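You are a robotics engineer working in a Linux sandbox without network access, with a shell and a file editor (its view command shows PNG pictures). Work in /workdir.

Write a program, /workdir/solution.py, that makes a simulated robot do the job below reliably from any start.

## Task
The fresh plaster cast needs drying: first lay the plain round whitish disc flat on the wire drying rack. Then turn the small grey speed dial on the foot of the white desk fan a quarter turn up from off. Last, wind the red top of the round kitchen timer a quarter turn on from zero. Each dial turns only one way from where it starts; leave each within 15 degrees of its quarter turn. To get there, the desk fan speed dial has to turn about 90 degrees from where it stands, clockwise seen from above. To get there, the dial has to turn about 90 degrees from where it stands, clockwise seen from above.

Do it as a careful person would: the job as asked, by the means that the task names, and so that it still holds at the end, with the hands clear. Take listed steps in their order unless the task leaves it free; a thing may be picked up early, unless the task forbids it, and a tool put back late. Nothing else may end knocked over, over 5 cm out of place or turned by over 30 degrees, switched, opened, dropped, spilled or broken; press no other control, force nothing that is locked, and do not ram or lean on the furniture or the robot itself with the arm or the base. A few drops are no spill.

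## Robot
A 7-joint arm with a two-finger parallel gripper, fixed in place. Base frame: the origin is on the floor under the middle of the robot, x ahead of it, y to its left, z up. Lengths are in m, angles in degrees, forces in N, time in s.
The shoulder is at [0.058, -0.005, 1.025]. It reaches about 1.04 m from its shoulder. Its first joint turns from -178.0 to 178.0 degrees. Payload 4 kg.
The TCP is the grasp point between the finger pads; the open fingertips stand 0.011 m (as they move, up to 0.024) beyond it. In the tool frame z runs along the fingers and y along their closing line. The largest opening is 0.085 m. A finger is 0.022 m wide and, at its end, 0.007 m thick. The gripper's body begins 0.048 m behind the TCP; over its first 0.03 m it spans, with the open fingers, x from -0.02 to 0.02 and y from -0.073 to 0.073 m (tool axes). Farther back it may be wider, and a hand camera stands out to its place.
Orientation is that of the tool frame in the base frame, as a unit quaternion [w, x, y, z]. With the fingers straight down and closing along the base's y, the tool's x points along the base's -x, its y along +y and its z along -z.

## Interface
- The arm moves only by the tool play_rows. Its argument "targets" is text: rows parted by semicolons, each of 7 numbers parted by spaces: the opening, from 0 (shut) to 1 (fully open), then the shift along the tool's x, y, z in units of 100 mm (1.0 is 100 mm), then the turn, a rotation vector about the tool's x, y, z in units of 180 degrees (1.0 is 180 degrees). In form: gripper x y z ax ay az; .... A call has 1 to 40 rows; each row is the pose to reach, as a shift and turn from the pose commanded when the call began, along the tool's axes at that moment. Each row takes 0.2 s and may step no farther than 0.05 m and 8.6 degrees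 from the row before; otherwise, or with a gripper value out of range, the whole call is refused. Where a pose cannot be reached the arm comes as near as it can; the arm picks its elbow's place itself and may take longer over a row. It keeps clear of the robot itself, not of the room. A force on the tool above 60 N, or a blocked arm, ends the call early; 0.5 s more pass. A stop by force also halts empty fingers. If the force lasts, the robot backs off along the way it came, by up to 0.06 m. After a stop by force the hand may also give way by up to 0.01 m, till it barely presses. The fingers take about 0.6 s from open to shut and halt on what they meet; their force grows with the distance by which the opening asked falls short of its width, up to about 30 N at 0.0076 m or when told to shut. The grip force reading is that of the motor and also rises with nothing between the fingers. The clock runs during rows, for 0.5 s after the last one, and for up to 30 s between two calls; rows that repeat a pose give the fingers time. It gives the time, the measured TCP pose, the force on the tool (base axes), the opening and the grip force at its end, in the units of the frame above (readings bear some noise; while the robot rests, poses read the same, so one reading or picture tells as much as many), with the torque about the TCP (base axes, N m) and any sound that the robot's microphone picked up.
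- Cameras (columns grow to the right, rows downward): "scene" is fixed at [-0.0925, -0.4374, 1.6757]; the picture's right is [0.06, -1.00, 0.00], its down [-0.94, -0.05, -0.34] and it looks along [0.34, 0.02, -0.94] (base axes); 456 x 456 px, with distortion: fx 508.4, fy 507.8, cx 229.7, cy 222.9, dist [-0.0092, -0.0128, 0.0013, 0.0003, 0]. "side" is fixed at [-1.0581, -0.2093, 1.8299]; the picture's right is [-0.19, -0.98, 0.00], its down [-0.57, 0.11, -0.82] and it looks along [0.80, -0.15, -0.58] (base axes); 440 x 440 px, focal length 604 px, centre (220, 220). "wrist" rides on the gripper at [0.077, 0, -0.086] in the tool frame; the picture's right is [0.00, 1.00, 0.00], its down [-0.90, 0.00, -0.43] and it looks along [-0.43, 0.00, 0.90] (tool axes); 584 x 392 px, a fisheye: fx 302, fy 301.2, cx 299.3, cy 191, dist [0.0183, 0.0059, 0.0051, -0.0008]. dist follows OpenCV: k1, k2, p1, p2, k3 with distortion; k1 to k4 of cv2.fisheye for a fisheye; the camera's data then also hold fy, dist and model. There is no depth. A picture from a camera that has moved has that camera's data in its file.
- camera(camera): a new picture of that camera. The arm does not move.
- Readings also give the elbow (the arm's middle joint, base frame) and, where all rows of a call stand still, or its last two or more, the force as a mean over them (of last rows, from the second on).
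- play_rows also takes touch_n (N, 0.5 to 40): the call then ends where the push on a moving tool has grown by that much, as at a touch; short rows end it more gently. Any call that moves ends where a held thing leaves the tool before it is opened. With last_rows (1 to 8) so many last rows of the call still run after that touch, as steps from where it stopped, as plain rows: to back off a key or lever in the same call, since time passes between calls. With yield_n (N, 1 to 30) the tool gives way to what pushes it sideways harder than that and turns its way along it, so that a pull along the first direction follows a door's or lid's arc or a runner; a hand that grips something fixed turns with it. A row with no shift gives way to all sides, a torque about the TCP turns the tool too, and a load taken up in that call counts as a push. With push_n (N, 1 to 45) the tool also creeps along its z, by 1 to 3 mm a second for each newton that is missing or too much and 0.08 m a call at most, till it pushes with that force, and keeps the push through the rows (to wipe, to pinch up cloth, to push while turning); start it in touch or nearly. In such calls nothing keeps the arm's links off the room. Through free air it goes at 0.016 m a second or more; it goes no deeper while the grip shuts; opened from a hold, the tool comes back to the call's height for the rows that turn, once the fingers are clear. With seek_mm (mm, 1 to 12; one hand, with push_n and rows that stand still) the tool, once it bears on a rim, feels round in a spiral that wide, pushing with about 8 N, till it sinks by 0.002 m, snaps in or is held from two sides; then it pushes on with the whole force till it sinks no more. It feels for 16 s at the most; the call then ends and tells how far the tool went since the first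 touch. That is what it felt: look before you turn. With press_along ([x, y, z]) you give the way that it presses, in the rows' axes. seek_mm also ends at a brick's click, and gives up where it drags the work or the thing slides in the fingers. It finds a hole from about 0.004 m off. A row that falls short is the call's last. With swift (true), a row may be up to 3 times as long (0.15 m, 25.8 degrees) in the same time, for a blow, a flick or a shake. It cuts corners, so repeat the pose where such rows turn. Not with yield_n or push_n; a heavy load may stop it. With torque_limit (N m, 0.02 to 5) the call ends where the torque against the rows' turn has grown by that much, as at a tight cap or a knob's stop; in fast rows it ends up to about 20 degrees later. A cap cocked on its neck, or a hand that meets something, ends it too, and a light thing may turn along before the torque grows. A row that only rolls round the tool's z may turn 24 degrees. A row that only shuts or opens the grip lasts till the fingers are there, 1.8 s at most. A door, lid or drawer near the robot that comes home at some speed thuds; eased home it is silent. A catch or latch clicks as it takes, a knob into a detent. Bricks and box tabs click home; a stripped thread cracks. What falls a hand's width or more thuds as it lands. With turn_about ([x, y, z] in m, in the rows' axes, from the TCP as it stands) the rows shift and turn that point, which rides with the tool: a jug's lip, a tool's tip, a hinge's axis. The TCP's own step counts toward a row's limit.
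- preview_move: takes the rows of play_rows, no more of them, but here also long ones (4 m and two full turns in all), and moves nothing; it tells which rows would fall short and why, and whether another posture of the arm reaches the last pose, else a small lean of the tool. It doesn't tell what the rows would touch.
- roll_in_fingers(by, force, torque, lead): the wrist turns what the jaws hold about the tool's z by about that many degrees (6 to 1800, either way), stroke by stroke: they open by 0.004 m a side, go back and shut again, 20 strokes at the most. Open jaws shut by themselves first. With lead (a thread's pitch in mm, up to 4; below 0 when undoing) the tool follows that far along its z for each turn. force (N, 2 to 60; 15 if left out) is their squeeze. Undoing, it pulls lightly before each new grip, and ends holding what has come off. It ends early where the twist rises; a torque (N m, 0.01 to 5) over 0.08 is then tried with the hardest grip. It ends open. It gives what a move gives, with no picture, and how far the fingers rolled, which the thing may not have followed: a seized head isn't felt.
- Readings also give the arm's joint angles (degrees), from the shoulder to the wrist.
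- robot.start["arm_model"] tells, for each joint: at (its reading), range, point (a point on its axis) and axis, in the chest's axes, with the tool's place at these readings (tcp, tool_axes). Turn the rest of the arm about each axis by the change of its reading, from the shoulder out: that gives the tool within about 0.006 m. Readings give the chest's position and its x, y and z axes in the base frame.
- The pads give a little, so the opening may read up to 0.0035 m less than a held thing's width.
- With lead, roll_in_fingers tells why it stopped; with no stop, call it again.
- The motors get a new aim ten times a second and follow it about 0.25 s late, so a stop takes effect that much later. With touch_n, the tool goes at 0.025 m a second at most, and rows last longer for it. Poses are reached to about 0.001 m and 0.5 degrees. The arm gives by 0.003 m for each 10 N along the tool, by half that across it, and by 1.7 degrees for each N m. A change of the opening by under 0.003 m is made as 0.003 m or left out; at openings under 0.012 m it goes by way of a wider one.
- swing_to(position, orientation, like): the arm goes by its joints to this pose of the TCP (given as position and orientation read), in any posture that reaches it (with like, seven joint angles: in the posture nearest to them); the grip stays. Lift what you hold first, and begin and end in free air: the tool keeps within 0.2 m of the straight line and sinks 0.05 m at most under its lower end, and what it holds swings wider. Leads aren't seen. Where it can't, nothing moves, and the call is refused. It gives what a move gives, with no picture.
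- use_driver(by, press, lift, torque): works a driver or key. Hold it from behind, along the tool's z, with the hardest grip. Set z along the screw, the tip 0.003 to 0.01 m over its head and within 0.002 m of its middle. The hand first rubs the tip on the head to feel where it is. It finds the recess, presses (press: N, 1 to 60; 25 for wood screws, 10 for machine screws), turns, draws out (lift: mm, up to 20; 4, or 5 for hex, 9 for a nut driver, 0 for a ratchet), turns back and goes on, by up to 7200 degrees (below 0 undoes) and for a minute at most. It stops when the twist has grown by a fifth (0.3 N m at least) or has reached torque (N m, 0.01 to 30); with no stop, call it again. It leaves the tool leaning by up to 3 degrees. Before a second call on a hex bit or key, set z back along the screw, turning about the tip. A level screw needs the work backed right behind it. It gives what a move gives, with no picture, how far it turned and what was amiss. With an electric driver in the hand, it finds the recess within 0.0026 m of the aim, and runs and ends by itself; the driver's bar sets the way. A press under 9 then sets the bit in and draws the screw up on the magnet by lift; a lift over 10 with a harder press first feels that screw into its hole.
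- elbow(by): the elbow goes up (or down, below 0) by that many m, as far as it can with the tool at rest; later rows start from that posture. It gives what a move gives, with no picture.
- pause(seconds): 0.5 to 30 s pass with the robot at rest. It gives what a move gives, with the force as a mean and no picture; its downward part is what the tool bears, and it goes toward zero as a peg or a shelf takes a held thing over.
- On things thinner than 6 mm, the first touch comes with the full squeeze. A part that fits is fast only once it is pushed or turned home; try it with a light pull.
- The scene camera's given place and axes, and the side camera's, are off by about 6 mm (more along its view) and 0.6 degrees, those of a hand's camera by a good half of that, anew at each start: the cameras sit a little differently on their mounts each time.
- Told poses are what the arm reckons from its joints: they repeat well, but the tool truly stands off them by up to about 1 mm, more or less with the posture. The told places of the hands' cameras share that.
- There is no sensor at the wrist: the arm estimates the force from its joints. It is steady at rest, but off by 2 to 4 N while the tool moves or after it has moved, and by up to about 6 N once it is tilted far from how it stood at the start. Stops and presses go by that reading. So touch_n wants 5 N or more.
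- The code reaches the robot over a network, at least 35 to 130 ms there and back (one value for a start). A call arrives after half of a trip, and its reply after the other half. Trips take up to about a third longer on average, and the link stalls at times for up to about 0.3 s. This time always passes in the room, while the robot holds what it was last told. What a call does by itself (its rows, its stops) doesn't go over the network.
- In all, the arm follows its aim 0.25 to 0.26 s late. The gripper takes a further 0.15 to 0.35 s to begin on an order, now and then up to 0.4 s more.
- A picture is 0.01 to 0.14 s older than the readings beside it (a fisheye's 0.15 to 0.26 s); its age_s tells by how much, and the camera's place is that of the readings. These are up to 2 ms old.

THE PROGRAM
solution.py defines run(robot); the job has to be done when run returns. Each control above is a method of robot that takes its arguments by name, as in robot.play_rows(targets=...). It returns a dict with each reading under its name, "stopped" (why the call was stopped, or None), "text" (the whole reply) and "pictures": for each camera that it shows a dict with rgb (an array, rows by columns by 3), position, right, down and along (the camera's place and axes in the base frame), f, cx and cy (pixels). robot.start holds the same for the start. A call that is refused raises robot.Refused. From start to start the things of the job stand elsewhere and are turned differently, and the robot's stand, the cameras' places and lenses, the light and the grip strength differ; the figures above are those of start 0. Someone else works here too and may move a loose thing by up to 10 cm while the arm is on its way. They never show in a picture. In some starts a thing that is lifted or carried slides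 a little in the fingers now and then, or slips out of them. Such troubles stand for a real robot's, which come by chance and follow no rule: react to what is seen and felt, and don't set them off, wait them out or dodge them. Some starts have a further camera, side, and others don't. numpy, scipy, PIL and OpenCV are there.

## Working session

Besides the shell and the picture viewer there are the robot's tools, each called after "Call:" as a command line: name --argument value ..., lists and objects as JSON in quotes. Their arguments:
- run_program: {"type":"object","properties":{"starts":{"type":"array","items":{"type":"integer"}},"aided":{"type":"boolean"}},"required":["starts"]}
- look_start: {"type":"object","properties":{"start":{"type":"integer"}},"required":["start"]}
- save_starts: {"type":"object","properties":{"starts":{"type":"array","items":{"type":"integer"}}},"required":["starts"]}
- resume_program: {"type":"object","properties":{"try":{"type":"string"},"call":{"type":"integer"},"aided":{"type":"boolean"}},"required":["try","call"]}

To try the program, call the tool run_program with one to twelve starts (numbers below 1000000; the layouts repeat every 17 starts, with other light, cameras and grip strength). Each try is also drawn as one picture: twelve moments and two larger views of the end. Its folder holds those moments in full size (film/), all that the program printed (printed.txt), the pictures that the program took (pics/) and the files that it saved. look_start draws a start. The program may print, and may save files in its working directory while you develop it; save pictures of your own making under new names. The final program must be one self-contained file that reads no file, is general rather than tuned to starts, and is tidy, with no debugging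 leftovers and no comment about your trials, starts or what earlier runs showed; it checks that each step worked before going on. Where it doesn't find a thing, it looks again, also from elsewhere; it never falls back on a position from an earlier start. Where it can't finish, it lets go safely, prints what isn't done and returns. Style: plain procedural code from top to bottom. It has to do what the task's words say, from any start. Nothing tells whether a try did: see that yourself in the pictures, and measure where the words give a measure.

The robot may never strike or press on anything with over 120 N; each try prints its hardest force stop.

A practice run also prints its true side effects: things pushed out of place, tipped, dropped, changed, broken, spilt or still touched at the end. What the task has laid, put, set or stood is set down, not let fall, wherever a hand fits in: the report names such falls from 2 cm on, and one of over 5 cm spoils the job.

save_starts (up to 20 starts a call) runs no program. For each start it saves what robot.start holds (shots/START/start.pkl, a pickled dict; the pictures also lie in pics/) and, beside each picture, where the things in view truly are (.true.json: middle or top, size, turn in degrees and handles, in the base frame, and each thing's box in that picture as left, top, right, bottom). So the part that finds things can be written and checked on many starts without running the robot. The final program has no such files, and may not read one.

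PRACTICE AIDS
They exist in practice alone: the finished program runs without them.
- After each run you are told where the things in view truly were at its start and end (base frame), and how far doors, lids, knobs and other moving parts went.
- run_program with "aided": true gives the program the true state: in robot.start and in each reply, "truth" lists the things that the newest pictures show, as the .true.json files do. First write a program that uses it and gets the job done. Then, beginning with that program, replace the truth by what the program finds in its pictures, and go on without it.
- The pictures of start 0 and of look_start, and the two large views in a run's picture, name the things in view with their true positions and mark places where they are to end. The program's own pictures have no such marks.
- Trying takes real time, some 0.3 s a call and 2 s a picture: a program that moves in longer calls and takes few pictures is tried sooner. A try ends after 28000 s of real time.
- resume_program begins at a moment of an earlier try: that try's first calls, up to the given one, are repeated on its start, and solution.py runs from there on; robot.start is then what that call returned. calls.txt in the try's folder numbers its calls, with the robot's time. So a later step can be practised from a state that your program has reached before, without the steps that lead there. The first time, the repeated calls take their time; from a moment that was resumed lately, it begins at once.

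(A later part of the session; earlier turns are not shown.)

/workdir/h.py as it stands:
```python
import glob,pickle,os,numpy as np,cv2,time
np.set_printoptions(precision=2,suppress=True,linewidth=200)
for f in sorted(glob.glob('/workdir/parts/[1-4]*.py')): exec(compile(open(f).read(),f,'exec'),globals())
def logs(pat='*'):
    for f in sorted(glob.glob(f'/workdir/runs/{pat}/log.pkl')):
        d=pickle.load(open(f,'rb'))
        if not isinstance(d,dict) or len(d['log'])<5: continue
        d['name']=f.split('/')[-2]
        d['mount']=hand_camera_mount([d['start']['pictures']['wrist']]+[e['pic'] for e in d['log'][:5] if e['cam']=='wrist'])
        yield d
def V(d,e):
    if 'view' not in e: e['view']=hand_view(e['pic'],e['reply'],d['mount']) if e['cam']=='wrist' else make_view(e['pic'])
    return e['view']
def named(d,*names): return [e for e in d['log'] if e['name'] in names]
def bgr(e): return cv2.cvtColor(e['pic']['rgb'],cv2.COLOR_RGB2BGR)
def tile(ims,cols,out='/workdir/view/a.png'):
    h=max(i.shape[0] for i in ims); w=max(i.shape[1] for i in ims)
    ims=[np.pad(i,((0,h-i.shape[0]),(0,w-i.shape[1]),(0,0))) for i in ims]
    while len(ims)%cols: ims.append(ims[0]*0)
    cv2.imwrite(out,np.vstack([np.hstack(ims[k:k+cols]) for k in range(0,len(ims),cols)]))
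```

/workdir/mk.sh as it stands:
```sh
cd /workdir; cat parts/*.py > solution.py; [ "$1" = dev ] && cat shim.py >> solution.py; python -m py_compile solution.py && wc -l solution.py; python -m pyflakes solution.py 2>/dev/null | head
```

Call:
run_program --starts '[2000,2001,2002,2003,2004,2005,2006,2007,2008,2009,2010,2011]'

```text
start 2000: the program ran to its end; ended at 211 s after 129 calls; force stops 0; side effects: none; picture: runs/026_start2000/film.png
truly, at the start (base frame, m): fresh round cast middle [0.195, -0.698, 0.748], turned -123.0 degrees; drying rack top [0.095, -0.435, 0.771], turned 0.0 degrees; desk fan speed dial middle [0.243, -0.485, 0.781], turned to 0.0 degrees (shut 0.0, open 120.0); dial middle [-0.014, -0.63, 0.788], turned to 0.0 degrees (shut 0.0, open 355.0); desk fan vanes middle [0.258, -0.485, 1.006], turned to -0.0 degrees (shut 0.0, open 360.0); desk fan head middle [0.33, -0.485, 1.006], turned to 0.0 degrees (shut 0.0, open 25.0); drying rack middle [0.095, -0.434, 0.756], turned 0.0 degrees; desk fan middle [0.305, -0.485, 0.876], turned 0.0 degrees; alginate jar lid middle [-0.1, -0.405, 0.842], turned 0.0 degrees; alginate jar middle [-0.1, -0.405, 0.792], turned 0.0 degrees; powder spoon middle [-0.065, -0.525, 0.749], turned 4.0 degrees; desk fan plug middle [0.476, -0.6, 0.9], turned -90.0 degrees
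truly, at the end (base frame, m): fresh round cast middle [0.095, -0.405, 0.779], turned -49.0 degrees; drying rack top [0.095, -0.435, 0.771], turned 0.0 degrees; desk fan speed dial middle [0.243, -0.484, 0.781], turned to 89.4 degrees (shut 0.0, open 120.0); dial middle [-0.014, -0.628, 0.788], turned to 90.8 degrees (shut 0.0, open 355.0); desk fan vanes middle [0.258, -0.484, 1.006], turned to 21336.7 degrees (shut 0.0, open 360.0); drying rack middle [0.095, -0.434, 0.756], turned 0.0 degrees; alginate jar lid middle [-0.1, -0.405, 0.842], turned 0.0 degrees; desk fan head middle [0.329, -0.485, 1.006], turned to 0.2 degrees (shut 0.0, open 25.0); alginate jar middle [-0.1, -0.405, 0.792], turned 0.0 degrees; powder spoon middle [-0.065, -0.525, 0.749], turned 4.0 degrees; desk fan middle [0.305, -0.485, 0.876], turned 0.0 degrees; kitchen timer middle [-0.014, -0.628, 0.757], turned -1.0 degrees; plaster jar lid middle [-0.215, -0.405, 0.842], turned 0.0 degrees; square mould middle [0.055, -0.66, 0.755], turned 8.0 degrees; mixing stick middle [-0.206, -0.512, 0.811], turned 0.0 degrees; mixing stick middle [-0.206, -0.535, 0.811], turned 0.0 degrees
truly, parts that move: desk fan speed dial turns from 0 (shut) to 120 (open) degrees: 0 at the start, 0 to 89.4 on the way, 89.4 at the end; dial turns from 0 (shut) to 355 (open) degrees: 0 at the start, 0 to 92.4 on the way, 90.8 at the end; desk fan vanes turns from 0 (shut) to 360 (open) degrees: -0 at the start, -0 to 21336.7 on the way, 21336.7 at the end; desk fan head turns from 0 (shut) to 25 (open) degrees: 0 at the start, 0 to 0.2 on the way, 0.2 at the end; vibrator plate slides from 0 (shut) to 3 (open) mm: -0 at the start, -0 to -0 on the way, -0 at the end; kitchen scale tare button slides from 0 (shut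) to 2 (open) mm: -0 at the start, -0 to -0 on the way, -0 at the end

start 2001: the program ran to its end; ended at 219 s after 156 calls; force stops 0; side effects: none; picture: runs/026_start2001/film.png
truly, at the start (base frame, m): fresh round cast middle [0.085, -0.625, 0.748], turned 0.0 degrees; drying rack top [0.095, -0.485, 0.771], turned 0.0 degrees; desk fan speed dial middle [0.243, -0.535, 0.781], turned to 0.0 degrees (shut 0.0, open 120.0); dial middle [0.191, -0.741, 0.788], turned to 0.0 degrees (shut 0.0, open 355.0); desk fan vanes middle [0.258, -0.535, 1.006], turned to -0.0 degrees (shut 0.0, open 360.0); alginate jar lid middle [-0.1, -0.455, 0.842], turned 0.0 degrees; desk fan head middle [0.33, -0.535, 1.006], turned to 0.0 degrees (shut 0.0, open 25.0); drying rack middle [0.095, -0.484, 0.756], turned 0.0 degrees; alginate jar middle [-0.1, -0.455, 0.792], turned 0.0 degrees; plaster jar lid middle [-0.215, -0.455, 0.842], turned 0.0 degrees; powder spoon middle [-0.065, -0.575, 0.749], turned 4.0 degrees; plaster jar middle [-0.215, -0.455, 0.792], turned 0.0 degrees; mixing stick middle [-0.206, -0.562, 0.811], turned 0.0 degrees; desk fan middle [0.305, -0.535, 0.876], turned 0.0 degrees
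truly, at the end (base frame, m): fresh round cast middle [0.094, -0.453, 0.779], turned -1.0 degrees; drying rack top [0.095, -0.485, 0.771], turned 0.0 degrees; desk fan speed dial middle [0.243, -0.535, 0.781], turned to 90.5 degrees (shut 0.0, open 120.0); dial middle [0.196, -0.744, 0.788], turned to 86.1 degrees (shut 0.0, open 355.0); desk fan vanes middle [0.258, -0.535, 1.006], turned to 21033.1 degrees (shut 0.0, open 360.0); drying rack middle [0.095, -0.484, 0.756], turned 0.0 degrees; alginate jar lid middle [-0.1, -0.455, 0.842], turned 0.0 degrees; desk fan head middle [0.33, -0.535, 1.006], turned to 0.2 degrees (shut 0.0, open 25.0); alginate jar middle [-0.1, -0.455, 0.792], turned 0.0 degrees; powder spoon middle [-0.065, -0.575, 0.749], turned 4.0 degrees; desk fan middle [0.305, -0.535, 0.876], turned 0.0 degrees; plaster jar lid middle [-0.215, -0.455, 0.842], turned 0.0 degrees; square mould middle [0.055, -0.71, 0.755], turned 8.0 degrees; mixing stick middle [-0.206, -0.562, 0.811], turned 0.0 degrees; plaster jar middle [-0.215, -0.455, 0.792], turned 0.0 degrees; mixing stick middle [-0.206, -0.585, 0.811], turned 0.0 degrees
truly, parts that move: desk fan speed dial turns from 0 (shut) to 120 (open) degrees: 0 at the start, 0 to 90.5 on the way, 90.5 at the end; dial turns from 0 (shut) to 355 (open) degrees: 0 at the start, 0 to 87.9 on the way, 86.1 at the end; desk fan vanes turns from 0 (shut) to 360 (open) degrees: -0 at the start, -0 to 21033.1 on the way, 21033.1 at the end; desk fan head turns from 0 (shut) to 25 (open) degrees: 0 at the start, 0 to 0.2 on the way, 0.2 at the end; kitchen scale tare button slides from 0 (shut) to 2 (open) mm: -0 at the start, -0 to -0 on the way, -0 at the end; vibrator plate slides from 0 (shut) to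 3 (open) mm: -0 at the start, -0 to -0 on the way, -0 at the end

start 2002: the program ran to its end; ended at 235 s after 153 calls; force stops 0; side effects: none; picture: runs/026_start2002/film.png
truly, at the start (base frame, m): fresh round cast middle [0.337, -0.67, 0.748], turned 68.0 degrees; drying rack top [0.145, -0.435, 0.771], turned 0.0 degrees; desk fan speed dial middle [0.293, -0.485, 0.781], turned to 0.0 degrees (shut 0.0, open 120.0); dial middle [0.224, -0.705, 0.788], turned to 0.0 degrees (shut 0.0, open 355.0); alginate jar lid middle [-0.05, -0.405, 0.842], turned 0.0 degrees; desk fan vanes middle [0.308, -0.485, 1.006], turned to -0.0 degrees (shut 0.0, open 360.0); alginate jar middle [-0.05, -0.405, 0.792], turned 0.0 degrees; plaster jar lid middle [-0.165, -0.405, 0.842], turned 0.0 degrees; drying rack middle [0.145, -0.434, 0.756], turned 0.0 degrees; powder spoon middle [-0.015, -0.525, 0.749], turned 4.0 degrees; mixing stick middle [-0.156, -0.512, 0.811], turned 0.0 degrees; mixing stick middle [-0.156, -0.535, 0.811], turned 0.0 degrees; mixing stick middle [-0.156, -0.558, 0.811], turned 0.0 degrees; plaster jar middle [-0.165, -0.405, 0.792], turned 0.0 degrees; desk fan head middle [0.38, -0.485, 1.006], turned to 0.0 degrees (shut 0.0, open 25.0); stick pot middle [-0.17, -0.535, 0.782], turned 0.0 degrees
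truly, at the end (base frame, m): fresh round cast middle [0.143, -0.404, 0.779], turned 128.0 degrees; drying rack top [0.145, -0.435, 0.771], turned 0.0 degrees; desk fan speed dial middle [0.293, -0.485, 0.781], turned to 91.5 degrees (shut 0.0, open 120.0); dial middle [0.225, -0.706, 0.788], turned to 88.0 degrees (shut 0.0, open 355.0); alginate jar lid middle [-0.05, -0.405, 0.842], turned 0.0 degrees; drying rack middle [0.145, -0.434, 0.756], turned 0.0 degrees; alginate jar middle [-0.05, -0.405, 0.792], turned 0.0 degrees; powder spoon middle [-0.015, -0.525, 0.749], turned 4.0 degrees; plaster jar lid middle [-0.165, -0.405, 0.842], turned 0.0 degrees; desk fan vanes middle [0.308, -0.485, 1.006], turned to 22095.1 degrees (shut 0.0, open 360.0); plaster jar middle [-0.165, -0.405, 0.792], turned 0.0 degrees; mixing stick middle [-0.156, -0.512, 0.811], turned 0.0 degrees; mixing stick middle [-0.156, -0.535, 0.811], turned 0.0 degrees; mixing stick middle [-0.156, -0.558, 0.811], turned 0.0 degrees; stick pot middle [-0.17, -0.535, 0.782], turned 0.0 degrees; square mould middle [0.105, -0.66, 0.755], turned 8.0 degrees
truly, parts that move: desk fan speed dial turns from 0 (shut) to 120 (open) degrees: 0 at the start, 0 to 91.5 on the way, 91.5 at the end; dial turns from 0 (shut) to 355 (open) degrees: 0 at the start, 0 to 90.9 on the way, 88 at the end; desk fan vanes turns from 0 (shut) to 360 (open) degrees: -0 at the start, -0 to 22095.1 on the way, 22095.1 at the end; desk fan head turns from 0 (shut) to 25 (open) degrees: 0 at the start, 0 to 0.2 on the way, 0.2 at the end; vibrator plate slides from 0 (shut) to 3 (open) mm: -0 at the start, -0 to -0 on the way, -0 at the end; vibrator switch turns from -12 (shut) to 12 (open) degrees: -12 at the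 start, -12 to -12 on the way, -12 at the end; vibrator speed dial turns from -80 (shut) to 80 (open) degrees: -80 at the start, -80 to -80 on the way, -80 at the end; kitchen scale tare button slides from 0 (shut) to 2 (open) mm: -0 at the start, -0 to -0 on the way, -0 at the end

start 2003: the program ran to its end; ended at 278 s after 146 calls; force stops 0; side effects: none; picture: runs/026_start2003/film.png
truly, at the start (base frame, m): fresh round cast middle [0.573, -0.099, 0.748], turned 45.0 degrees; drying rack top [0.481, 0.007, 0.771], turned 45.0 degrees; desk fan speed dial middle [0.621, 0.076, 0.781], turned to 0.0 degrees (shut 0.0, open 120.0); dial middle [0.732, -0.36, 0.788], turned to 0.0 degrees (shut 0.0, open 355.0); desk fan vanes middle [0.632, 0.087, 1.006], turned to -0.0 degrees (shut 0.0, open 360.0); desk fan head middle [0.682, 0.137, 1.006], turned to 0.0 degrees (shut 0.0, open 25.0); drying rack middle [0.48, 0.007, 0.756], turned 45.0 degrees; alginate jar lid middle [0.322, -0.11, 0.842], turned 45.0 degrees
truly, at the end (base frame, m): fresh round cast middle [0.458, 0.027, 0.779], turned 45.0 degrees; drying rack top [0.481, 0.007, 0.771], turned 45.0 degrees; desk fan speed dial middle [0.621, 0.076, 0.781], turned to 89.9 degrees (shut 0.0, open 120.0); dial middle [0.735, -0.359, 0.788], turned to 88.6 degrees (shut 0.0, open 355.0); alginate jar lid middle [0.322, -0.11, 0.842], turned 45.0 degrees; drying rack middle [0.48, 0.007, 0.756], turned 45.0 degrees; desk fan vanes middle [0.631, 0.087, 1.006], turned to 22500.0 degrees (shut 0.0, open 360.0); alginate jar middle [0.322, -0.11, 0.792], turned 45.0 degrees; powder spoon middle [0.431, -0.17, 0.749], turned 49.0 degrees; plaster jar lid middle [0.24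, -0.191, 0.842], turned 45.0 degrees; desk fan head middle [0.682, 0.137, 1.006], turned to 0.2 degrees (shut 0.0, open 25.0); plaster jar middle [0.24, -0.191, 0.792], turned 45.0 degrees; mixing stick middle [0.322, -0.261, 0.811], turned 45.0 degrees; mixing stick middle [0.338, -0.277, 0.811], turned 45.0 degrees; mixing stick middle [0.355, -0.293, 0.811], turned 45.0 degrees; desk fan middle [0.665, 0.12, 0.876], turned 45.0 degrees
truly, parts that move: desk fan speed dial turns from 0 (shut) to 120 (open) degrees: 0 at the start, 0 to 89.9 on the way, 89.9 at the end; dial turns from 0 (shut) to 355 (open) degrees: 0 at the start, 0 to 90.8 on the way, 88.6 at the end; desk fan vanes turns from 0 (shut) to 360 (open) degrees: -0 at the start, -0 to 22500 on the way, 22500 at the end; desk fan head turns from 0 (shut) to 25 (open) degrees: 0 at the start, 0 to 0.2 on the way, 0.2 at the end; kitchen scale tare button slides from 0 (shut) to 2 (open) mm: -0 at the start, -0 to -0 on the way, -0 at the end; vibrator plate slides from 0 (shut) to 3 (open) mm: -0 at the start, -0 to -0 on the way, -0 at the end; vibrator switch turns from -12 (shut) to 12 (open) degrees: -12 at the start, -12 to -12 on the way, -12 at the end; vibrator speed dial turns from -80 (shut) to 80 (open) degrees: -80 at the start, -80 to -80 on the way, -80 at the end

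start 2004: the program ran to its end; ended at 276 s after 149 calls; force stops 0; side effects: none; picture: runs/026_start2004/film.png
truly, at the start (base frame, m): fresh round cast middle [0.575, -0.433, 0.748], turned -141.0 degrees; drying rack top [0.375, -0.311, 0.771], turned 45.0 degrees; desk fan speed dial middle [0.515, -0.242, 0.781], turned to 0.0 degrees (shut 0.0, open 120.0); dial middle [0.436, -0.526, 0.788], turned to 0.0 degrees (shut 0.0, open 355.0); desk fan head middle [0.576, -0.181, 1.006], turned to 0.0 degrees (shut 0.0, open 25.0); desk fan vanes middle [0.525, -0.231, 1.006], turned to -0.0 degrees (shut 0.0, open 360.0); desk fan plug middle [0.761, -0.158, 0.9], turned -45.0 degrees; desk fan middle [0.559, -0.198, 0.876], turned 45.0 degrees
truly, at the end (base frame, m): fresh round cast middle [0.353, -0.29, 0.779], turned -148.0 degrees; drying rack top [0.375, -0.311, 0.771], turned 45.0 degrees; desk fan speed dial middle [0.515, -0.242, 0.781], turned to 90.3 degrees (shut 0.0, open 120.0); dial middle [0.436, -0.526, 0.788], turned to 92.3 degrees (shut 0.0, open 355.0); desk fan vanes middle [0.526, -0.231, 1.006], turned to 21843.4 degrees (shut 0.0, open 360.0); drying rack middle [0.374, -0.311, 0.756], turned 45.0 degrees; alginate jar lid middle [0.216, -0.428, 0.842], turned 45.0 degrees; desk fan head middle [0.576, -0.181, 1.006], turned to 0.2 degrees (shut 0.0, open 25.0); alginate jar middle [0.216, -0.428, 0.792], turned 45.0 degrees; powder spoon middle [0.325, -0.488, 0.749], turned 49.0 degrees; desk fan middle [0.559, -0.198, 0.876], turned 45.0 degrees; kitchen timer middle [0.436, -0.526, 0.757], turned 44.0 degrees; plaster jar lid middle [0.134, -0.509, 0.842], turned 45.0 degrees; square mould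 middle [0.505, -0.499, 0.755], turned 53.0 degrees; mixing stick middle [0.216, -0.579, 0.811], turned 45.0 degrees; plaster jar middle [0.134, -0.509, 0.792], turned 45.0 degrees
truly, parts that move: desk fan speed dial turns from 0 (shut) to 120 (open) degrees: 0 at the start, 0 to 90.3 on the way, 90.3 at the end; dial turns from 0 (shut) to 355 (open) degrees: 0 at the start, 0 to 93.9 on the way, 92.3 at the end; desk fan head turns from 0 (shut) to 25 (open) degrees: 0 at the start, 0 to 0.2 on the way, 0.2 at the end; desk fan vanes turns from 0 (shut) to 360 (open) degrees: -0 at the start, -0 to 21843.4 on the way, 21843.4 at the end; kitchen scale tare button slides from 0 (shut) to 2 (open) mm: -0 at the start, -0 to -0 on the way, -0 at the end; vibrator plate slides from 0 (shut) to 3 (open) mm: -0 at the start, -0 to -0 on the way, -0 at the end

start 2005: the program ran to its end; ended at 236 s after 139 calls; force stops 0; side effects: none; picture: runs/026_start2005/film.png
truly, at the start (base frame, m): fresh round cast middle [0.085, -0.575, 0.748], turned 0.0 degrees; drying rack top [0.095, -0.435, 0.771], turned 0.0 degrees; desk fan speed dial middle [0.243, -0.485, 0.781], turned to 0.0 degrees (shut 0.0, open 120.0); dial middle [0.15, -0.664, 0.788], turned to 0.0 degrees (shut 0.0, open 355.0); desk fan vanes middle [0.258, -0.485, 1.006], turned to -0.0 degrees (shut 0.0, open 360.0); desk fan head middle [0.33, -0.485, 1.006], turned to 0.0 degrees (shut 0.0, open 25.0); alginate jar lid middle [-0.1, -0.405, 0.842], turned 0.0 degrees; drying rack middle [0.095, -0.434, 0.756], turned 0.0 degrees; alginate jar middle [-0.1, -0.405, 0.792], turned 0.0 degrees; plaster jar lid middle [-0.215, -0.405, 0.842], turned 0.0 degrees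; powder spoon middle [-0.065, -0.525, 0.749], turned 4.0 degrees; desk fan middle [0.305, -0.485, 0.876], turned 0.0 degrees; mixing stick middle [-0.206, -0.512, 0.811], turned 0.0 degrees; plaster jar middle [-0.215, -0.405, 0.792], turned 0.0 degrees; mixing stick middle [-0.206, -0.535, 0.811], turned 0.0 degrees
truly, at the end (base frame, m): fresh round cast middle [0.097, -0.406, 0.779], turned 0.0 degrees; drying rack top [0.095, -0.435, 0.771], turned 0.0 degrees; desk fan speed dial middle [0.243, -0.485, 0.781], turned to 89.1 degrees (shut 0.0, open 120.0); dial middle [0.152, -0.665, 0.788], turned to 89.9 degrees (shut 0.0, open 355.0); desk fan vanes middle [0.258, -0.485, 1.006], turned to 23765.4 degrees (shut 0.0, open 360.0); drying rack middle [0.095, -0.434, 0.756], turned 0.0 degrees; alginate jar lid middle [-0.1, -0.405, 0.842], turned 0.0 degrees; desk fan head middle [0.33, -0.485, 1.006], turned to 0.2 degrees (shut 0.0, open 25.0); alginate jar middle [-0.1, -0.405, 0.792], turned 0.0 degrees; powder spoon middle [-0.065, -0.526, 0.749], turned 5.0 degrees; desk fan middle [0.305, -0.485, 0.876], turned 0.0 degrees; plaster jar lid middle [-0.215, -0.405, 0.842], turned 0.0 degrees; square mould middle [0.055, -0.66, 0.755], turned 8.0 degrees; kitchen timer middle [0.152, -0.665, 0.757], turned -16.0 degrees; mixing stick middle [-0.206, -0.512, 0.811], turned 0.0 degrees; mixing stick middle [-0.206, -0.535, 0.811], turned 0.0 degrees
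truly, parts that move: desk fan speed dial turns from 0 (shut) to 120 (open) degrees: 0 at the start, 0 to 89.1 on the way, 89.1 at the end; dial turns from 0 (shut) to 355 (open) degrees: 0 at the start, 0 to 91.3 on the way, 89.9 at the end; desk fan vanes turns from 0 (shut) to 360 (open) degrees: -0 at the start, -0 to 23765.4 on the way, 23765.4 at the end; desk fan head turns from 0 (shut) to 25 (open) degrees: 0 at the start, 0 to 0.2 on the way, 0.2 at the end; kitchen scale tare button slides from 0 (shut) to 2 (open) mm: -0 at the start, -0 to -0 on the way, -0 at the end; vibrator plate slides from 0 (shut) to 3 (open) mm: -0 at the start, -0 to -0 on the way, -0 at the end

start 2006: the program ran to its end; ended at 237 s after 134 calls; force stops 0; side effects: none; picture: runs/026_start2006/film.png
truly, at the start (base frame, m): fresh round cast middle [0.185, -0.663, 0.748], turned -173.0 degrees; drying rack top [0.095, -0.435, 0.771], turned 0.0 degrees; desk fan speed dial middle [0.243, -0.485, 0.781], turned to 0.0 degrees (shut 0.0, open 120.0); dial middle [-0.014, -0.63, 0.788], turned to 0.0 degrees (shut 0.0, open 355.0); desk fan head middle [0.33, -0.485, 1.006], turned to 0.0 degrees (shut 0.0, open 25.0); desk fan vanes middle [0.258, -0.485, 1.006], turned to -0.0 degrees (shut 0.0, open 360.0); desk fan middle [0.305, -0.485, 0.876], turned 0.0 degrees; desk fan plug middle [0.476, -0.6, 0.9], turned -90.0 degrees
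truly, at the end (base frame, m): fresh round cast middle [0.096, -0.405, 0.779], turned -143.0 degrees; drying rack top [0.095, -0.435, 0.771], turned 0.0 degrees; desk fan speed dial middle [0.243, -0.485, 0.781], turned to 89.8 degrees (shut 0.0, open 120.0); dial middle [-0.013, -0.632, 0.788], turned to 92.8 degrees (shut 0.0, open 355.0); desk fan vanes middle [0.258, -0.485, 1.006], turned to 21741.1 degrees (shut 0.0, open 360.0); alginate jar lid middle [-0.1, -0.405, 0.842], turned 0.0 degrees; drying rack middle [0.095, -0.434, 0.756], turned 0.0 degrees; alginate jar middle [-0.1, -0.405, 0.792], turned 0.0 degrees; desk fan head middle [0.329, -0.485, 1.006], turned to 0.2 degrees (shut 0.0, open 25.0); powder spoon middle [-0.065, -0.525, 0.749], turned 4.0 degrees; plaster jar lid middle [-0.215, -0.405, 0.842], turned 0.0 degrees; desk fan middle [0.305, -0.485, 0.876], turned 0.0 degrees; plaster jar middle [-0.215, -0.405, 0.792], turned 0.0 degrees; mixing stick middle [-0.206, -0.512, 0.811], turned 0.0 degrees; kitchen timer middle [-0.013, -0.632, 0.757], turned -1.0 degrees; mixing stick middle [-0.206, -0.535, 0.811], turned 0.0 degrees
truly, parts that move: desk fan speed dial turns from 0 (shut) to 120 (open) degrees: 0 at the start, 0 to 89.8 on the way, 89.8 at the end; dial turns from 0 (shut) to 355 (open) degrees: 0 at the start, 0 to 93.6 on the way, 92.8 at the end; desk fan head turns from 0 (shut) to 25 (open) degrees: 0 at the start, 0 to 0.2 on the way, 0.2 at the end; desk fan vanes turns from 0 (shut) to 360 (open) degrees: -0 at the start, -0 to 21741.1 on the way, 21741.1 at the end; vibrator plate slides from 0 (shut) to 3 (open) mm: -0 at the start, -0 to -0 on the way, -0 at the end; kitchen scale tare button slides from 0 (shut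) to 2 (open) mm: -0 at the start, -0 to -0 on the way, -0 at the end

start 2007: the program ran to its end; ended at 228 s after 123 calls; force stops 0; side effects: none; picture: runs/026_start2007/film.png
truly, at the start (base frame, m): fresh round cast middle [0.631, -0.397, 0.748], turned 4.0 degrees; drying rack top [0.375, -0.311, 0.771], turned 45.0 degrees; desk fan speed dial middle [0.515, -0.242, 0.781], turned to 0.0 degrees (shut 0.0, open 120.0); dial middle [0.436, -0.526, 0.788], turned to 0.0 degrees (shut 0.0, open 355.0); desk fan head middle [0.576, -0.181, 1.006], turned to 0.0 degrees (shut 0.0, open 25.0); desk fan vanes middle [0.526, -0.231, 1.006], turned to -0.0 degrees (shut 0.0, open 360.0)
truly, at the end (base frame, m): fresh round cast middle [0.351, -0.292, 0.779], turned 64.0 degrees; drying rack top [0.375, -0.311, 0.771], turned 45.0 degrees; desk fan speed dial middle [0.514, -0.242, 0.781], turned to 89.4 degrees (shut 0.0, open 120.0); dial middle [0.437, -0.526, 0.788], turned to 91.4 degrees (shut 0.0, open 355.0); desk fan vanes middle [0.525, -0.231, 1.006], turned to 21186.6 degrees (shut 0.0, open 360.0); drying rack middle [0.374, -0.311, 0.756], turned 45.0 degrees; alginate jar lid middle [0.216, -0.428, 0.842], turned 45.0 degrees; desk fan head middle [0.576, -0.181, 1.006], turned to 0.2 degrees (shut 0.0, open 25.0); alginate jar middle [0.216, -0.428, 0.792], turned 45.0 degrees; powder spoon middle [0.325, -0.488, 0.749], turned 49.0 degrees; desk fan middle [0.558, -0.198, 0.876], turned 45.0 degrees; kitchen timer middle [0.437, -0.526, 0.757], turned 44.0 degrees; plaster jar lid middle [0.134, -0.509, 0.842], turned 45.0 degrees; square mould middle [0.506, -0.499, 0.755], turned 53.0 degrees; mixing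 stick middle [0.216, -0.579, 0.811], turned 45.0 degrees; plaster jar middle [0.134, -0.509, 0.792], turned 45.0 degrees
truly, parts that move: desk fan speed dial turns from 0 (shut) to 120 (open) degrees: 0 at the start, 0 to 89.4 on the way, 89.4 at the end; dial turns from 0 (shut) to 355 (open) degrees: 0 at the start, 0 to 93.2 on the way, 91.4 at the end; desk fan head turns from 0 (shut) to 25 (open) degrees: 0 at the start, 0 to 0.2 on the way, 0.2 at the end; desk fan vanes turns from 0 (shut) to 360 (open) degrees: -0 at the start, -0 to 21186.6 on the way, 21186.6 at the end; vibrator plate slides from 0 (shut) to 3 (open) mm: -0 at the start, -0 to -0 on the way, -0 at the end; kitchen scale tare button slides from 0 (shut) to 2 (open) mm: -0 at the start, -0 to -0 on the way, -0 at the end

start 2008: the program ran to its end; ended at 245 s after 140 calls; force stops 0; side effects: none; picture: runs/026_start2008/film.png
truly, at the start (base frame, m): fresh round cast middle [0.175, -0.697, 0.748], turned 82.0 degrees; drying rack top [0.095, -0.485, 0.771], turned 0.0 degrees; desk fan speed dial middle [0.243, -0.535, 0.781], turned to 0.0 degrees (shut 0.0, open 120.0); dial middle [-0.014, -0.68, 0.788], turned to 0.0 degrees (shut 0.0, open 355.0); alginate jar lid middle [-0.1, -0.455, 0.842], turned 0.0 degrees; plaster jar lid middle [-0.215, -0.455, 0.842], turned 0.0 degrees; alginate jar middle [-0.1, -0.455, 0.792], turned 0.0 degrees; plaster jar middle [-0.215, -0.455, 0.792], turned 0.0 degrees; mixing stick middle [-0.206, -0.562, 0.811], turned 0.0 degrees; water jug middle [-0.355, -0.48, 0.812], turned -160.0 degrees; mixing stick middle [-0.206, -0.585, 0.811], turned 0.0 degrees; mixing stick middle [-0.206, -0.608, 0.811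], turned 0.0 degrees; stick pot middle [-0.22, -0.585, 0.782], turned 0.0 degrees; drying rack middle [0.095, -0.484, 0.756], turned 0.0 degrees; powder spoon middle [-0.065, -0.575, 0.749], turned 4.0 degrees
truly, at the end (base frame, m): fresh round cast middle [0.094, -0.455, 0.779], turned 82.0 degrees; drying rack top [0.095, -0.485, 0.771], turned 0.0 degrees; desk fan speed dial middle [0.243, -0.535, 0.781], turned to 89.4 degrees (shut 0.0, open 120.0); dial middle [-0.013, -0.681, 0.788], turned to 92.1 degrees (shut 0.0, open 355.0); desk fan vanes middle [0.258, -0.535, 1.006], turned to 23057.3 degrees (shut 0.0, open 360.0); drying rack middle [0.095, -0.484, 0.756], turned 0.0 degrees; alginate jar lid middle [-0.1, -0.455, 0.842], turned 0.0 degrees; desk fan head middle [0.329, -0.535, 1.006], turned to 0.2 degrees (shut 0.0, open 25.0); alginate jar middle [-0.1, -0.455, 0.792], turned 0.0 degrees; powder spoon middle [-0.065, -0.575, 0.749], turned 4.0 degrees; desk fan middle [0.305, -0.535, 0.876], turned 0.0 degrees; kitchen timer middle [-0.013, -0.681, 0.757], turned -1.0 degrees; plaster jar lid middle [-0.215, -0.455, 0.842], turned 0.0 degrees; square mould middle [0.055, -0.71, 0.755], turned 8.0 degrees; mixing stick middle [-0.206, -0.562, 0.811], turned 0.0 degrees; plaster jar middle [-0.215, -0.455, 0.792], turned 0.0 degrees
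truly, parts that move: desk fan speed dial turns from 0 (shut) to 120 (open) degrees: 0 at the start, 0 to 89.4 on the way, 89.4 at the end; dial turns from 0 (shut) to 355 (open) degrees: 0 at the start, 0 to 93.8 on the way, 92.1 at the end; desk fan vanes turns from 0 (shut) to 360 (open) degrees: -0 at the start, -0 to 23057.3 on the way, 23057.3 at the end; desk fan head turns from 0 (shut) to 25 (open) degrees: 0 at the start, 0 to 0.2 on the way, 0.2 at the end; vibrator plate slides from 0 (shut) to 3 (open) mm: -0 at the start, -0 to -0 on the way, -0 at the end; kitchen scale tare button slides from 0 (shut) to 2 (open) mm: -0 at the start, -0 to -0 on the way, -0 at the end

start 2009: the program ran to its end; ended at 285 s after 163 calls; force stops 0; side effects: none; picture: runs/026_start2009/film.png
truly, at the start (base frame, m): fresh round cast middle [0.65, -0.412, 0.748], turned -28.0 degrees; drying rack top [0.41, -0.346, 0.771], turned 45.0 degrees; desk fan speed dial middle [0.55, -0.277, 0.781], turned to 0.0 degrees (shut 0.0, open 120.0); dial middle [0.471, -0.561, 0.788], turned to 0.0 degrees (shut 0.0, open 355.0); desk fan head middle [0.611, -0.216, 1.006], turned to 0.0 degrees (shut 0.0, open 25.0); desk fan vanes middle [0.561, -0.266, 1.006], turned to -0.0 degrees (shut 0.0, open 360.0); desk fan middle [0.594, -0.233, 0.876], turned 45.0 degrees; desk fan plug middle [0.796, -0.194, 0.9], turned -45.0 degrees
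truly, at the end (base frame, m): fresh round cast middle [0.389, -0.325, 0.779], turned -33.0 degrees; drying rack top [0.387, -0.327, 0.771], turned 49.0 degrees; desk fan speed dial middle [0.55, -0.277, 0.781], turned to 90.0 degrees (shut 0.0, open 120.0); dial middle [0.47, -0.56, 0.788], turned to 91.8 degrees (shut 0.0, open 355.0); desk fan vanes middle [0.561, -0.266, 1.006], turned to 23815.3 degrees (shut 0.0, open 360.0); drying rack middle [0.386, -0.327, 0.756], turned 49.0 degrees; alginate jar lid middle [0.251, -0.463, 0.842], turned 45.0 degrees; desk fan head middle [0.611, -0.216, 1.006], turned to 0.2 degrees (shut 0.0, open 25.0); alginate jar middle [0.251, -0.463, 0.792], turned 45.0 degrees; powder spoon middle [0.361, -0.523, 0.749], turned 49.0 degrees; desk fan middle [0.594, -0.233, 0.876], turned 45.0 degrees; kitchen timer middle [0.47, -0.56, 0.757], turned 45.0 degrees; plaster jar lid middle [0.17, -0.544, 0.842], turned 45.0 degrees; square mould middle [0.541, -0.534, 0.755], turned 53.0 degrees; mixing stick middle [0.251, -0.614, 0.811], turned 45.0 degrees; plaster jar middle [0.17, -0.544, 0.792], turned 45.0 degrees
truly, parts that move: desk fan speed dial turns from 0 (shut) to 120 (open) degrees: 0 at the start, 0 to 90 on the way, 90 at the end; dial turns from 0 (shut) to 355 (open) degrees: 0 at the start, 0 to 94 on the way, 91.8 at the end; desk fan head turns from 0 (shut) to 25 (open) degrees: 0 at the start, 0 to 0.2 on the way, 0.2 at the end; desk fan vanes turns from 0 (shut) to 360 (open) degrees: -0 at the start, -0 to 23815.3 on the way, 23815.3 at the end; vibrator plate slides from 0 (shut) to 3 (open) mm: -0 at the start, -0 to -0 on the way, -0 at the end; kitchen scale tare button slides from 0 (shut) to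 2 (open) mm: -0 at the start, -0 to -0 on the way, -0 at the end

start 2010: the program ran to its end; ended at 244 s after 138 calls; force stops 0; side effects: none; picture: runs/026_start2010/film.png
truly, at the start (base frame, m): fresh round cast middle [0.19, -0.733, 0.748], turned 63.0 degrees; drying rack top [0.095, -0.485, 0.771], turned 0.0 degrees; desk fan speed dial middle [0.243, -0.535, 0.781], turned to 0.0 degrees (shut 0.0, open 120.0); dial middle [-0.014, -0.68, 0.788], turned to 0.0 degrees (shut 0.0, open 355.0); plaster jar lid middle [-0.215, -0.455, 0.842], turned 0.0 degrees; alginate jar lid middle [-0.1, -0.455, 0.842], turned 0.0 degrees; plaster jar middle [-0.215, -0.455, 0.792], turned 0.0 degrees; alginate jar middle [-0.1, -0.455, 0.792], turned 0.0 degrees; water jug middle [-0.355, -0.48, 0.812], turned -160.0 degrees; mixing stick middle [-0.206, -0.562, 0.811], turned 0.0 degrees; mixing stick middle [-0.206, -0.585, 0.811], turned 0.0 degrees; mixing stick middle [-0.206, -0.608, 0.811], turned 0.0 degrees; stick pot middle [-0.22, -0.585, 0.782], turned 0.0 degrees
truly, at the end (base frame, m): fresh round cast middle [0.095, -0.455, 0.779], turned 78.0 degrees; drying rack top [0.095, -0.485, 0.771], turned 0.0 degrees; desk fan speed dial middle [0.243, -0.535, 0.781], turned to 90.6 degrees (shut 0.0, open 120.0); dial middle [-0.013, -0.681, 0.788], turned to 90.1 degrees (shut 0.0, open 355.0); desk fan vanes middle [0.258, -0.535, 1.006], turned to 23865.2 degrees (shut 0.0, open 360.0); drying rack middle [0.095, -0.484, 0.756], turned 0.0 degrees; alginate jar lid middle [-0.1, -0.455, 0.842], turned 0.0 degrees; desk fan head middle [0.33, -0.535, 1.006], turned to 0.2 degrees (shut 0.0, open 25.0); alginate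 jar middle [-0.1, -0.455, 0.792], turned 0.0 degrees; powder spoon middle [-0.065, -0.575, 0.749], turned 4.0 degrees; desk fan middle [0.305, -0.535, 0.876], turned 0.0 degrees; kitchen timer middle [-0.013, -0.681, 0.757], turned -3.0 degrees; plaster jar lid middle [-0.215, -0.455, 0.842], turned 0.0 degrees; square mould middle [0.055, -0.71, 0.755], turned 8.0 degrees; mixing stick middle [-0.206, -0.562, 0.811], turned 0.0 degrees; plaster jar middle [-0.215, -0.455, 0.792], turned 0.0 degrees
truly, parts that move: desk fan speed dial turns from 0 (shut) to 120 (open) degrees: 0 at the start, 0 to 90.6 on the way, 90.6 at the end; dial turns from 0 (shut) to 355 (open) degrees: 0 at the start, 0 to 91.9 on the way, 90.1 at the end; desk fan vanes turns from 0 (shut) to 360 (open) degrees: -0 at the start, -0 to 23865.2 on the way, 23865.2 at the end; desk fan head turns from 0 (shut) to 25 (open) degrees: 0 at the start, 0 to 0.2 on the way, 0.2 at the end; kitchen scale tare button slides from 0 (shut) to 2 (open) mm: -0 at the start, -0 to -0 on the way, -0 at the end; vibrator plate slides from 0 (shut) to 3 (open) mm: -0 at the start, -0 to -0 on the way, -0 at the end

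start 2011: the program ran to its end; ended at 273 s after 168 calls; force stops 0; side effects: none; picture: runs/026_start2011/film.png
truly, at the start (base frame, m): fresh round cast middle [0.19, -0.694, 0.748], turned 117.0 degrees; drying rack top [0.095, -0.435, 0.771], turned 0.0 degrees; desk fan speed dial middle [0.243, -0.485, 0.781], turned to 0.0 degrees (shut 0.0, open 120.0); dial middle [-0.014, -0.63, 0.788], turned to 0.0 degrees (shut 0.0, open 355.0); desk fan vanes middle [0.258, -0.485, 1.006], turned to -0.0 degrees (shut 0.0, open 360.0); desk fan head middle [0.33, -0.485, 1.006], turned to 0.0 degrees (shut 0.0, open 25.0); desk fan middle [0.305, -0.485, 0.876], turned 0.0 degrees; drying rack middle [0.095, -0.434, 0.756], turned 0.0 degrees; desk fan plug middle [0.476, -0.6, 0.9], turned -90.0 degrees; alginate jar lid middle [-0.1, -0.405, 0.842], turned 0.0 degrees; desk fan cord middle [0.448, -0.572, 0.777]; powder spoon middle [-0.065, -0.525, 0.749], turned 4.0 degrees; alginate jar middle [-0.1, -0.405, 0.792], turned 0.0 degrees; square mould middle [0.055, -0.66, 0.755], turned 8.0 degrees; kitchen timer middle [-0.014, -0.63, 0.757], turned 0.0 degrees
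truly, at the end (base frame, m): fresh round cast middle [0.095, -0.405, 0.779], turned 116.0 degrees; drying rack top [0.095, -0.435, 0.771], turned 0.0 degrees; desk fan speed dial middle [0.243, -0.485, 0.781], turned to 90.6 degrees (shut 0.0, open 120.0); dial middle [-0.013, -0.632, 0.788], turned to 90.7 degrees (shut 0.0, open 355.0); desk fan vanes middle [0.258, -0.485, 1.006], turned to 25736.3 degrees (shut 0.0, open 360.0); drying rack middle [0.095, -0.434, 0.756], turned 0.0 degrees; alginate jar lid middle [-0.1, -0.405, 0.842], turned 0.0 degrees; desk fan head middle [0.33, -0.485, 1.006], turned to 0.2 degrees (shut 0.0, open 25.0); alginate jar middle [-0.1, -0.405, 0.792], turned 0.0 degrees; powder spoon middle [-0.065, -0.525, 0.749], turned 4.0 degrees; desk fan middle [0.305, -0.485, 0.876], turned 0.0 degrees; kitchen timer middle [-0.013, -0.632, 0.757], turned -2.0 degrees; plaster jar lid middle [-0.215, -0.405, 0.842], turned 0.0 degrees; square mould middle [0.055, -0.66, 0.755], turned 8.0 degrees; mixing stick middle [-0.206, -0.512, 0.811], turned 0.0 degrees; plaster jar middle [-0.215, -0.405, 0.792], turned 0.0 degrees
truly, parts that move: desk fan speed dial turns from 0 (shut) to 120 (open) degrees: 0 at the start, 0 to 90.6 on the way, 90.6 at the end; dial turns from 0 (shut) to 355 (open) degrees: 0 at the start, 0 to 92.3 on the way, 90.7 at the end; desk fan vanes turns from 0 (shut) to 360 (open) degrees: -0 at the start, -0 to 25736.3 on the way, 25736.3 at the end; desk fan head turns from 0 (shut) to 25 (open) degrees: 0 at the start, 0 to 0.2 on the way, 0.2 at the end; vibrator plate slides from 0 (shut) to 3 (open) mm: -0 at the start, -0 to -0 on the way, -0 at the end; kitchen scale tare button slides from 0 (shut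) to 2 (open) mm: -0 at the start, -0 to -0 on the way, -0 at the end
```

```bash
cd /workdir && cat runs/026_start20*/printed.txt | head; ls runs/026_start2009; sed -n 1,4p runs/026_start2009/calls.txt | cut -c1-260; cut -c1-110 runs/026_start2009/calls.txt | sed -n 28,95p
```

```text
calls.txt
film
film.png
pics
printed.txt
solution.py
1 1.4 s play_rows
2 2.9 s play_rows
3 3.0 s camera
4 15.2 s swing_to
28 57.5 s play_rows
29 58.6 s pause
30 58.7 s camera
31 62.2 s play_rows
32 63.3 s pause
33 63.4 s camera
34 65.8 s play_rows
35 67.5 s play_rows
36 68.9 s play_rows
37 71.0 s play_rows
38 75.0 s play_rows
39 76.4 s play_rows
40 77.7 s play_rows
41 79.4 s play_rows
42 80.5 s pause
43 80.6 s camera
44 84.1 s play_rows
45 85.3 s pause
46 85.4 s camera
47 90.5 s play_rows
48 91.7 s play_rows
49 92.8 s pause
50 92.9 s camera
51 103.1 s play_rows
52 104.2 s pause
53 104.3 s camera
54 107.4 s play_rows
55 108.6 s pause
56 108.7 s camera
57 111.0 s play_rows
58 112.9 s play_rows
59 114.3 s play_rows
60 116.2 s play_rows
61 117.6 s play_rows
62 120.0 s play_rows
63 121.3 s play_rows
64 122.5 s play_rows
65 124.0 s play_rows
66 125.1 s pause
67 125.2 s camera
68 128.5 s play_rows
69 129.6 s pause
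70 129.8 s camera
71 133.1 s play_rows
72 134.2 s pause
73 134.3 s camera
74 140.5 s play_rows
75 143.8 s play_rows
76 145.6 s play_rows
77 146.7 s pause
78 146.8 s camera
79 148.2 s play_rows
80 151.1 s play_rows
81 152.3 s play_rows
82 154.5 s play_rows
83 157.9 s play_rows
84 159.1 s play_rows
85 161.1 s play_rows
86 162.3 s play_rows
87 164.4 s play_rows
88 165.8 s play_rows
89 167.8 s play_rows
90 169.2 s play_rows
91 171.3 s play_rows
92 173.2 s play_rows
93 175.2 s play_rows
94 176.4 s play_rows
95 178.4 s play_rows
```

View /workdir/runs/026_start2009/film.png

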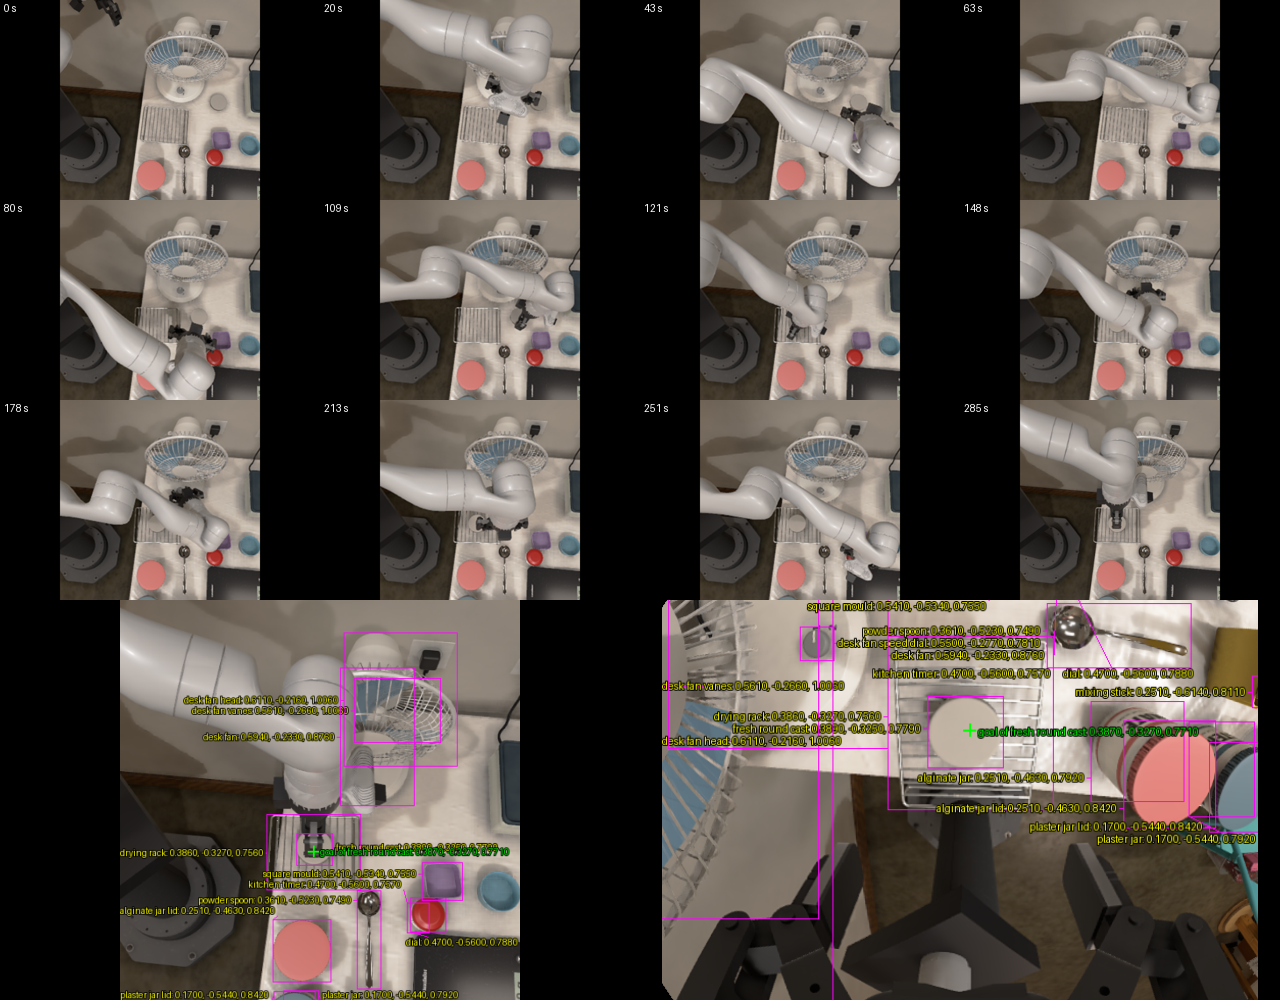

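```bash
cd /workdir && ls runs/026_start2009/pics | grep png | head -24 | tr '\n' ' '; python - <<'EOF'
import glob,cv2
from h import tile
fs=sorted(glob.glob('/workdir/runs/026_start2009/pics/*wrist.png'))
print(len(fs))
ims=[]
for f in fs[8:17]:
    im=cv2.imread(f); cv2.putText(im,f.split('/')[-1],(5,20),0,.7,(0,255,255),2); ims.append(cv2.resize(im,None,fx=.75,fy=.75,interpolation=cv2.INTER_AREA))
tile(ims,3)
EOF
sh mk.sh dev
```

```text
000_scene.png 000_side.png 000_wrist.png 003_scene.png 007_wrist.png 011_wrist.png 015_wrist.png 019_wrist.png 022_wrist.png 026_wrist.png 029_wrist.png 033_wrist.png 037_wrist.png 041_wrist.png 054_wrist.png 057_wrist.png 062_wrist.png 066_wrist.png 070_wrist.png 083_wrist.png 087_wrist.png 090_wrist.png 096_wrist.png 124_wrist.png 29
1244 solution.py
```

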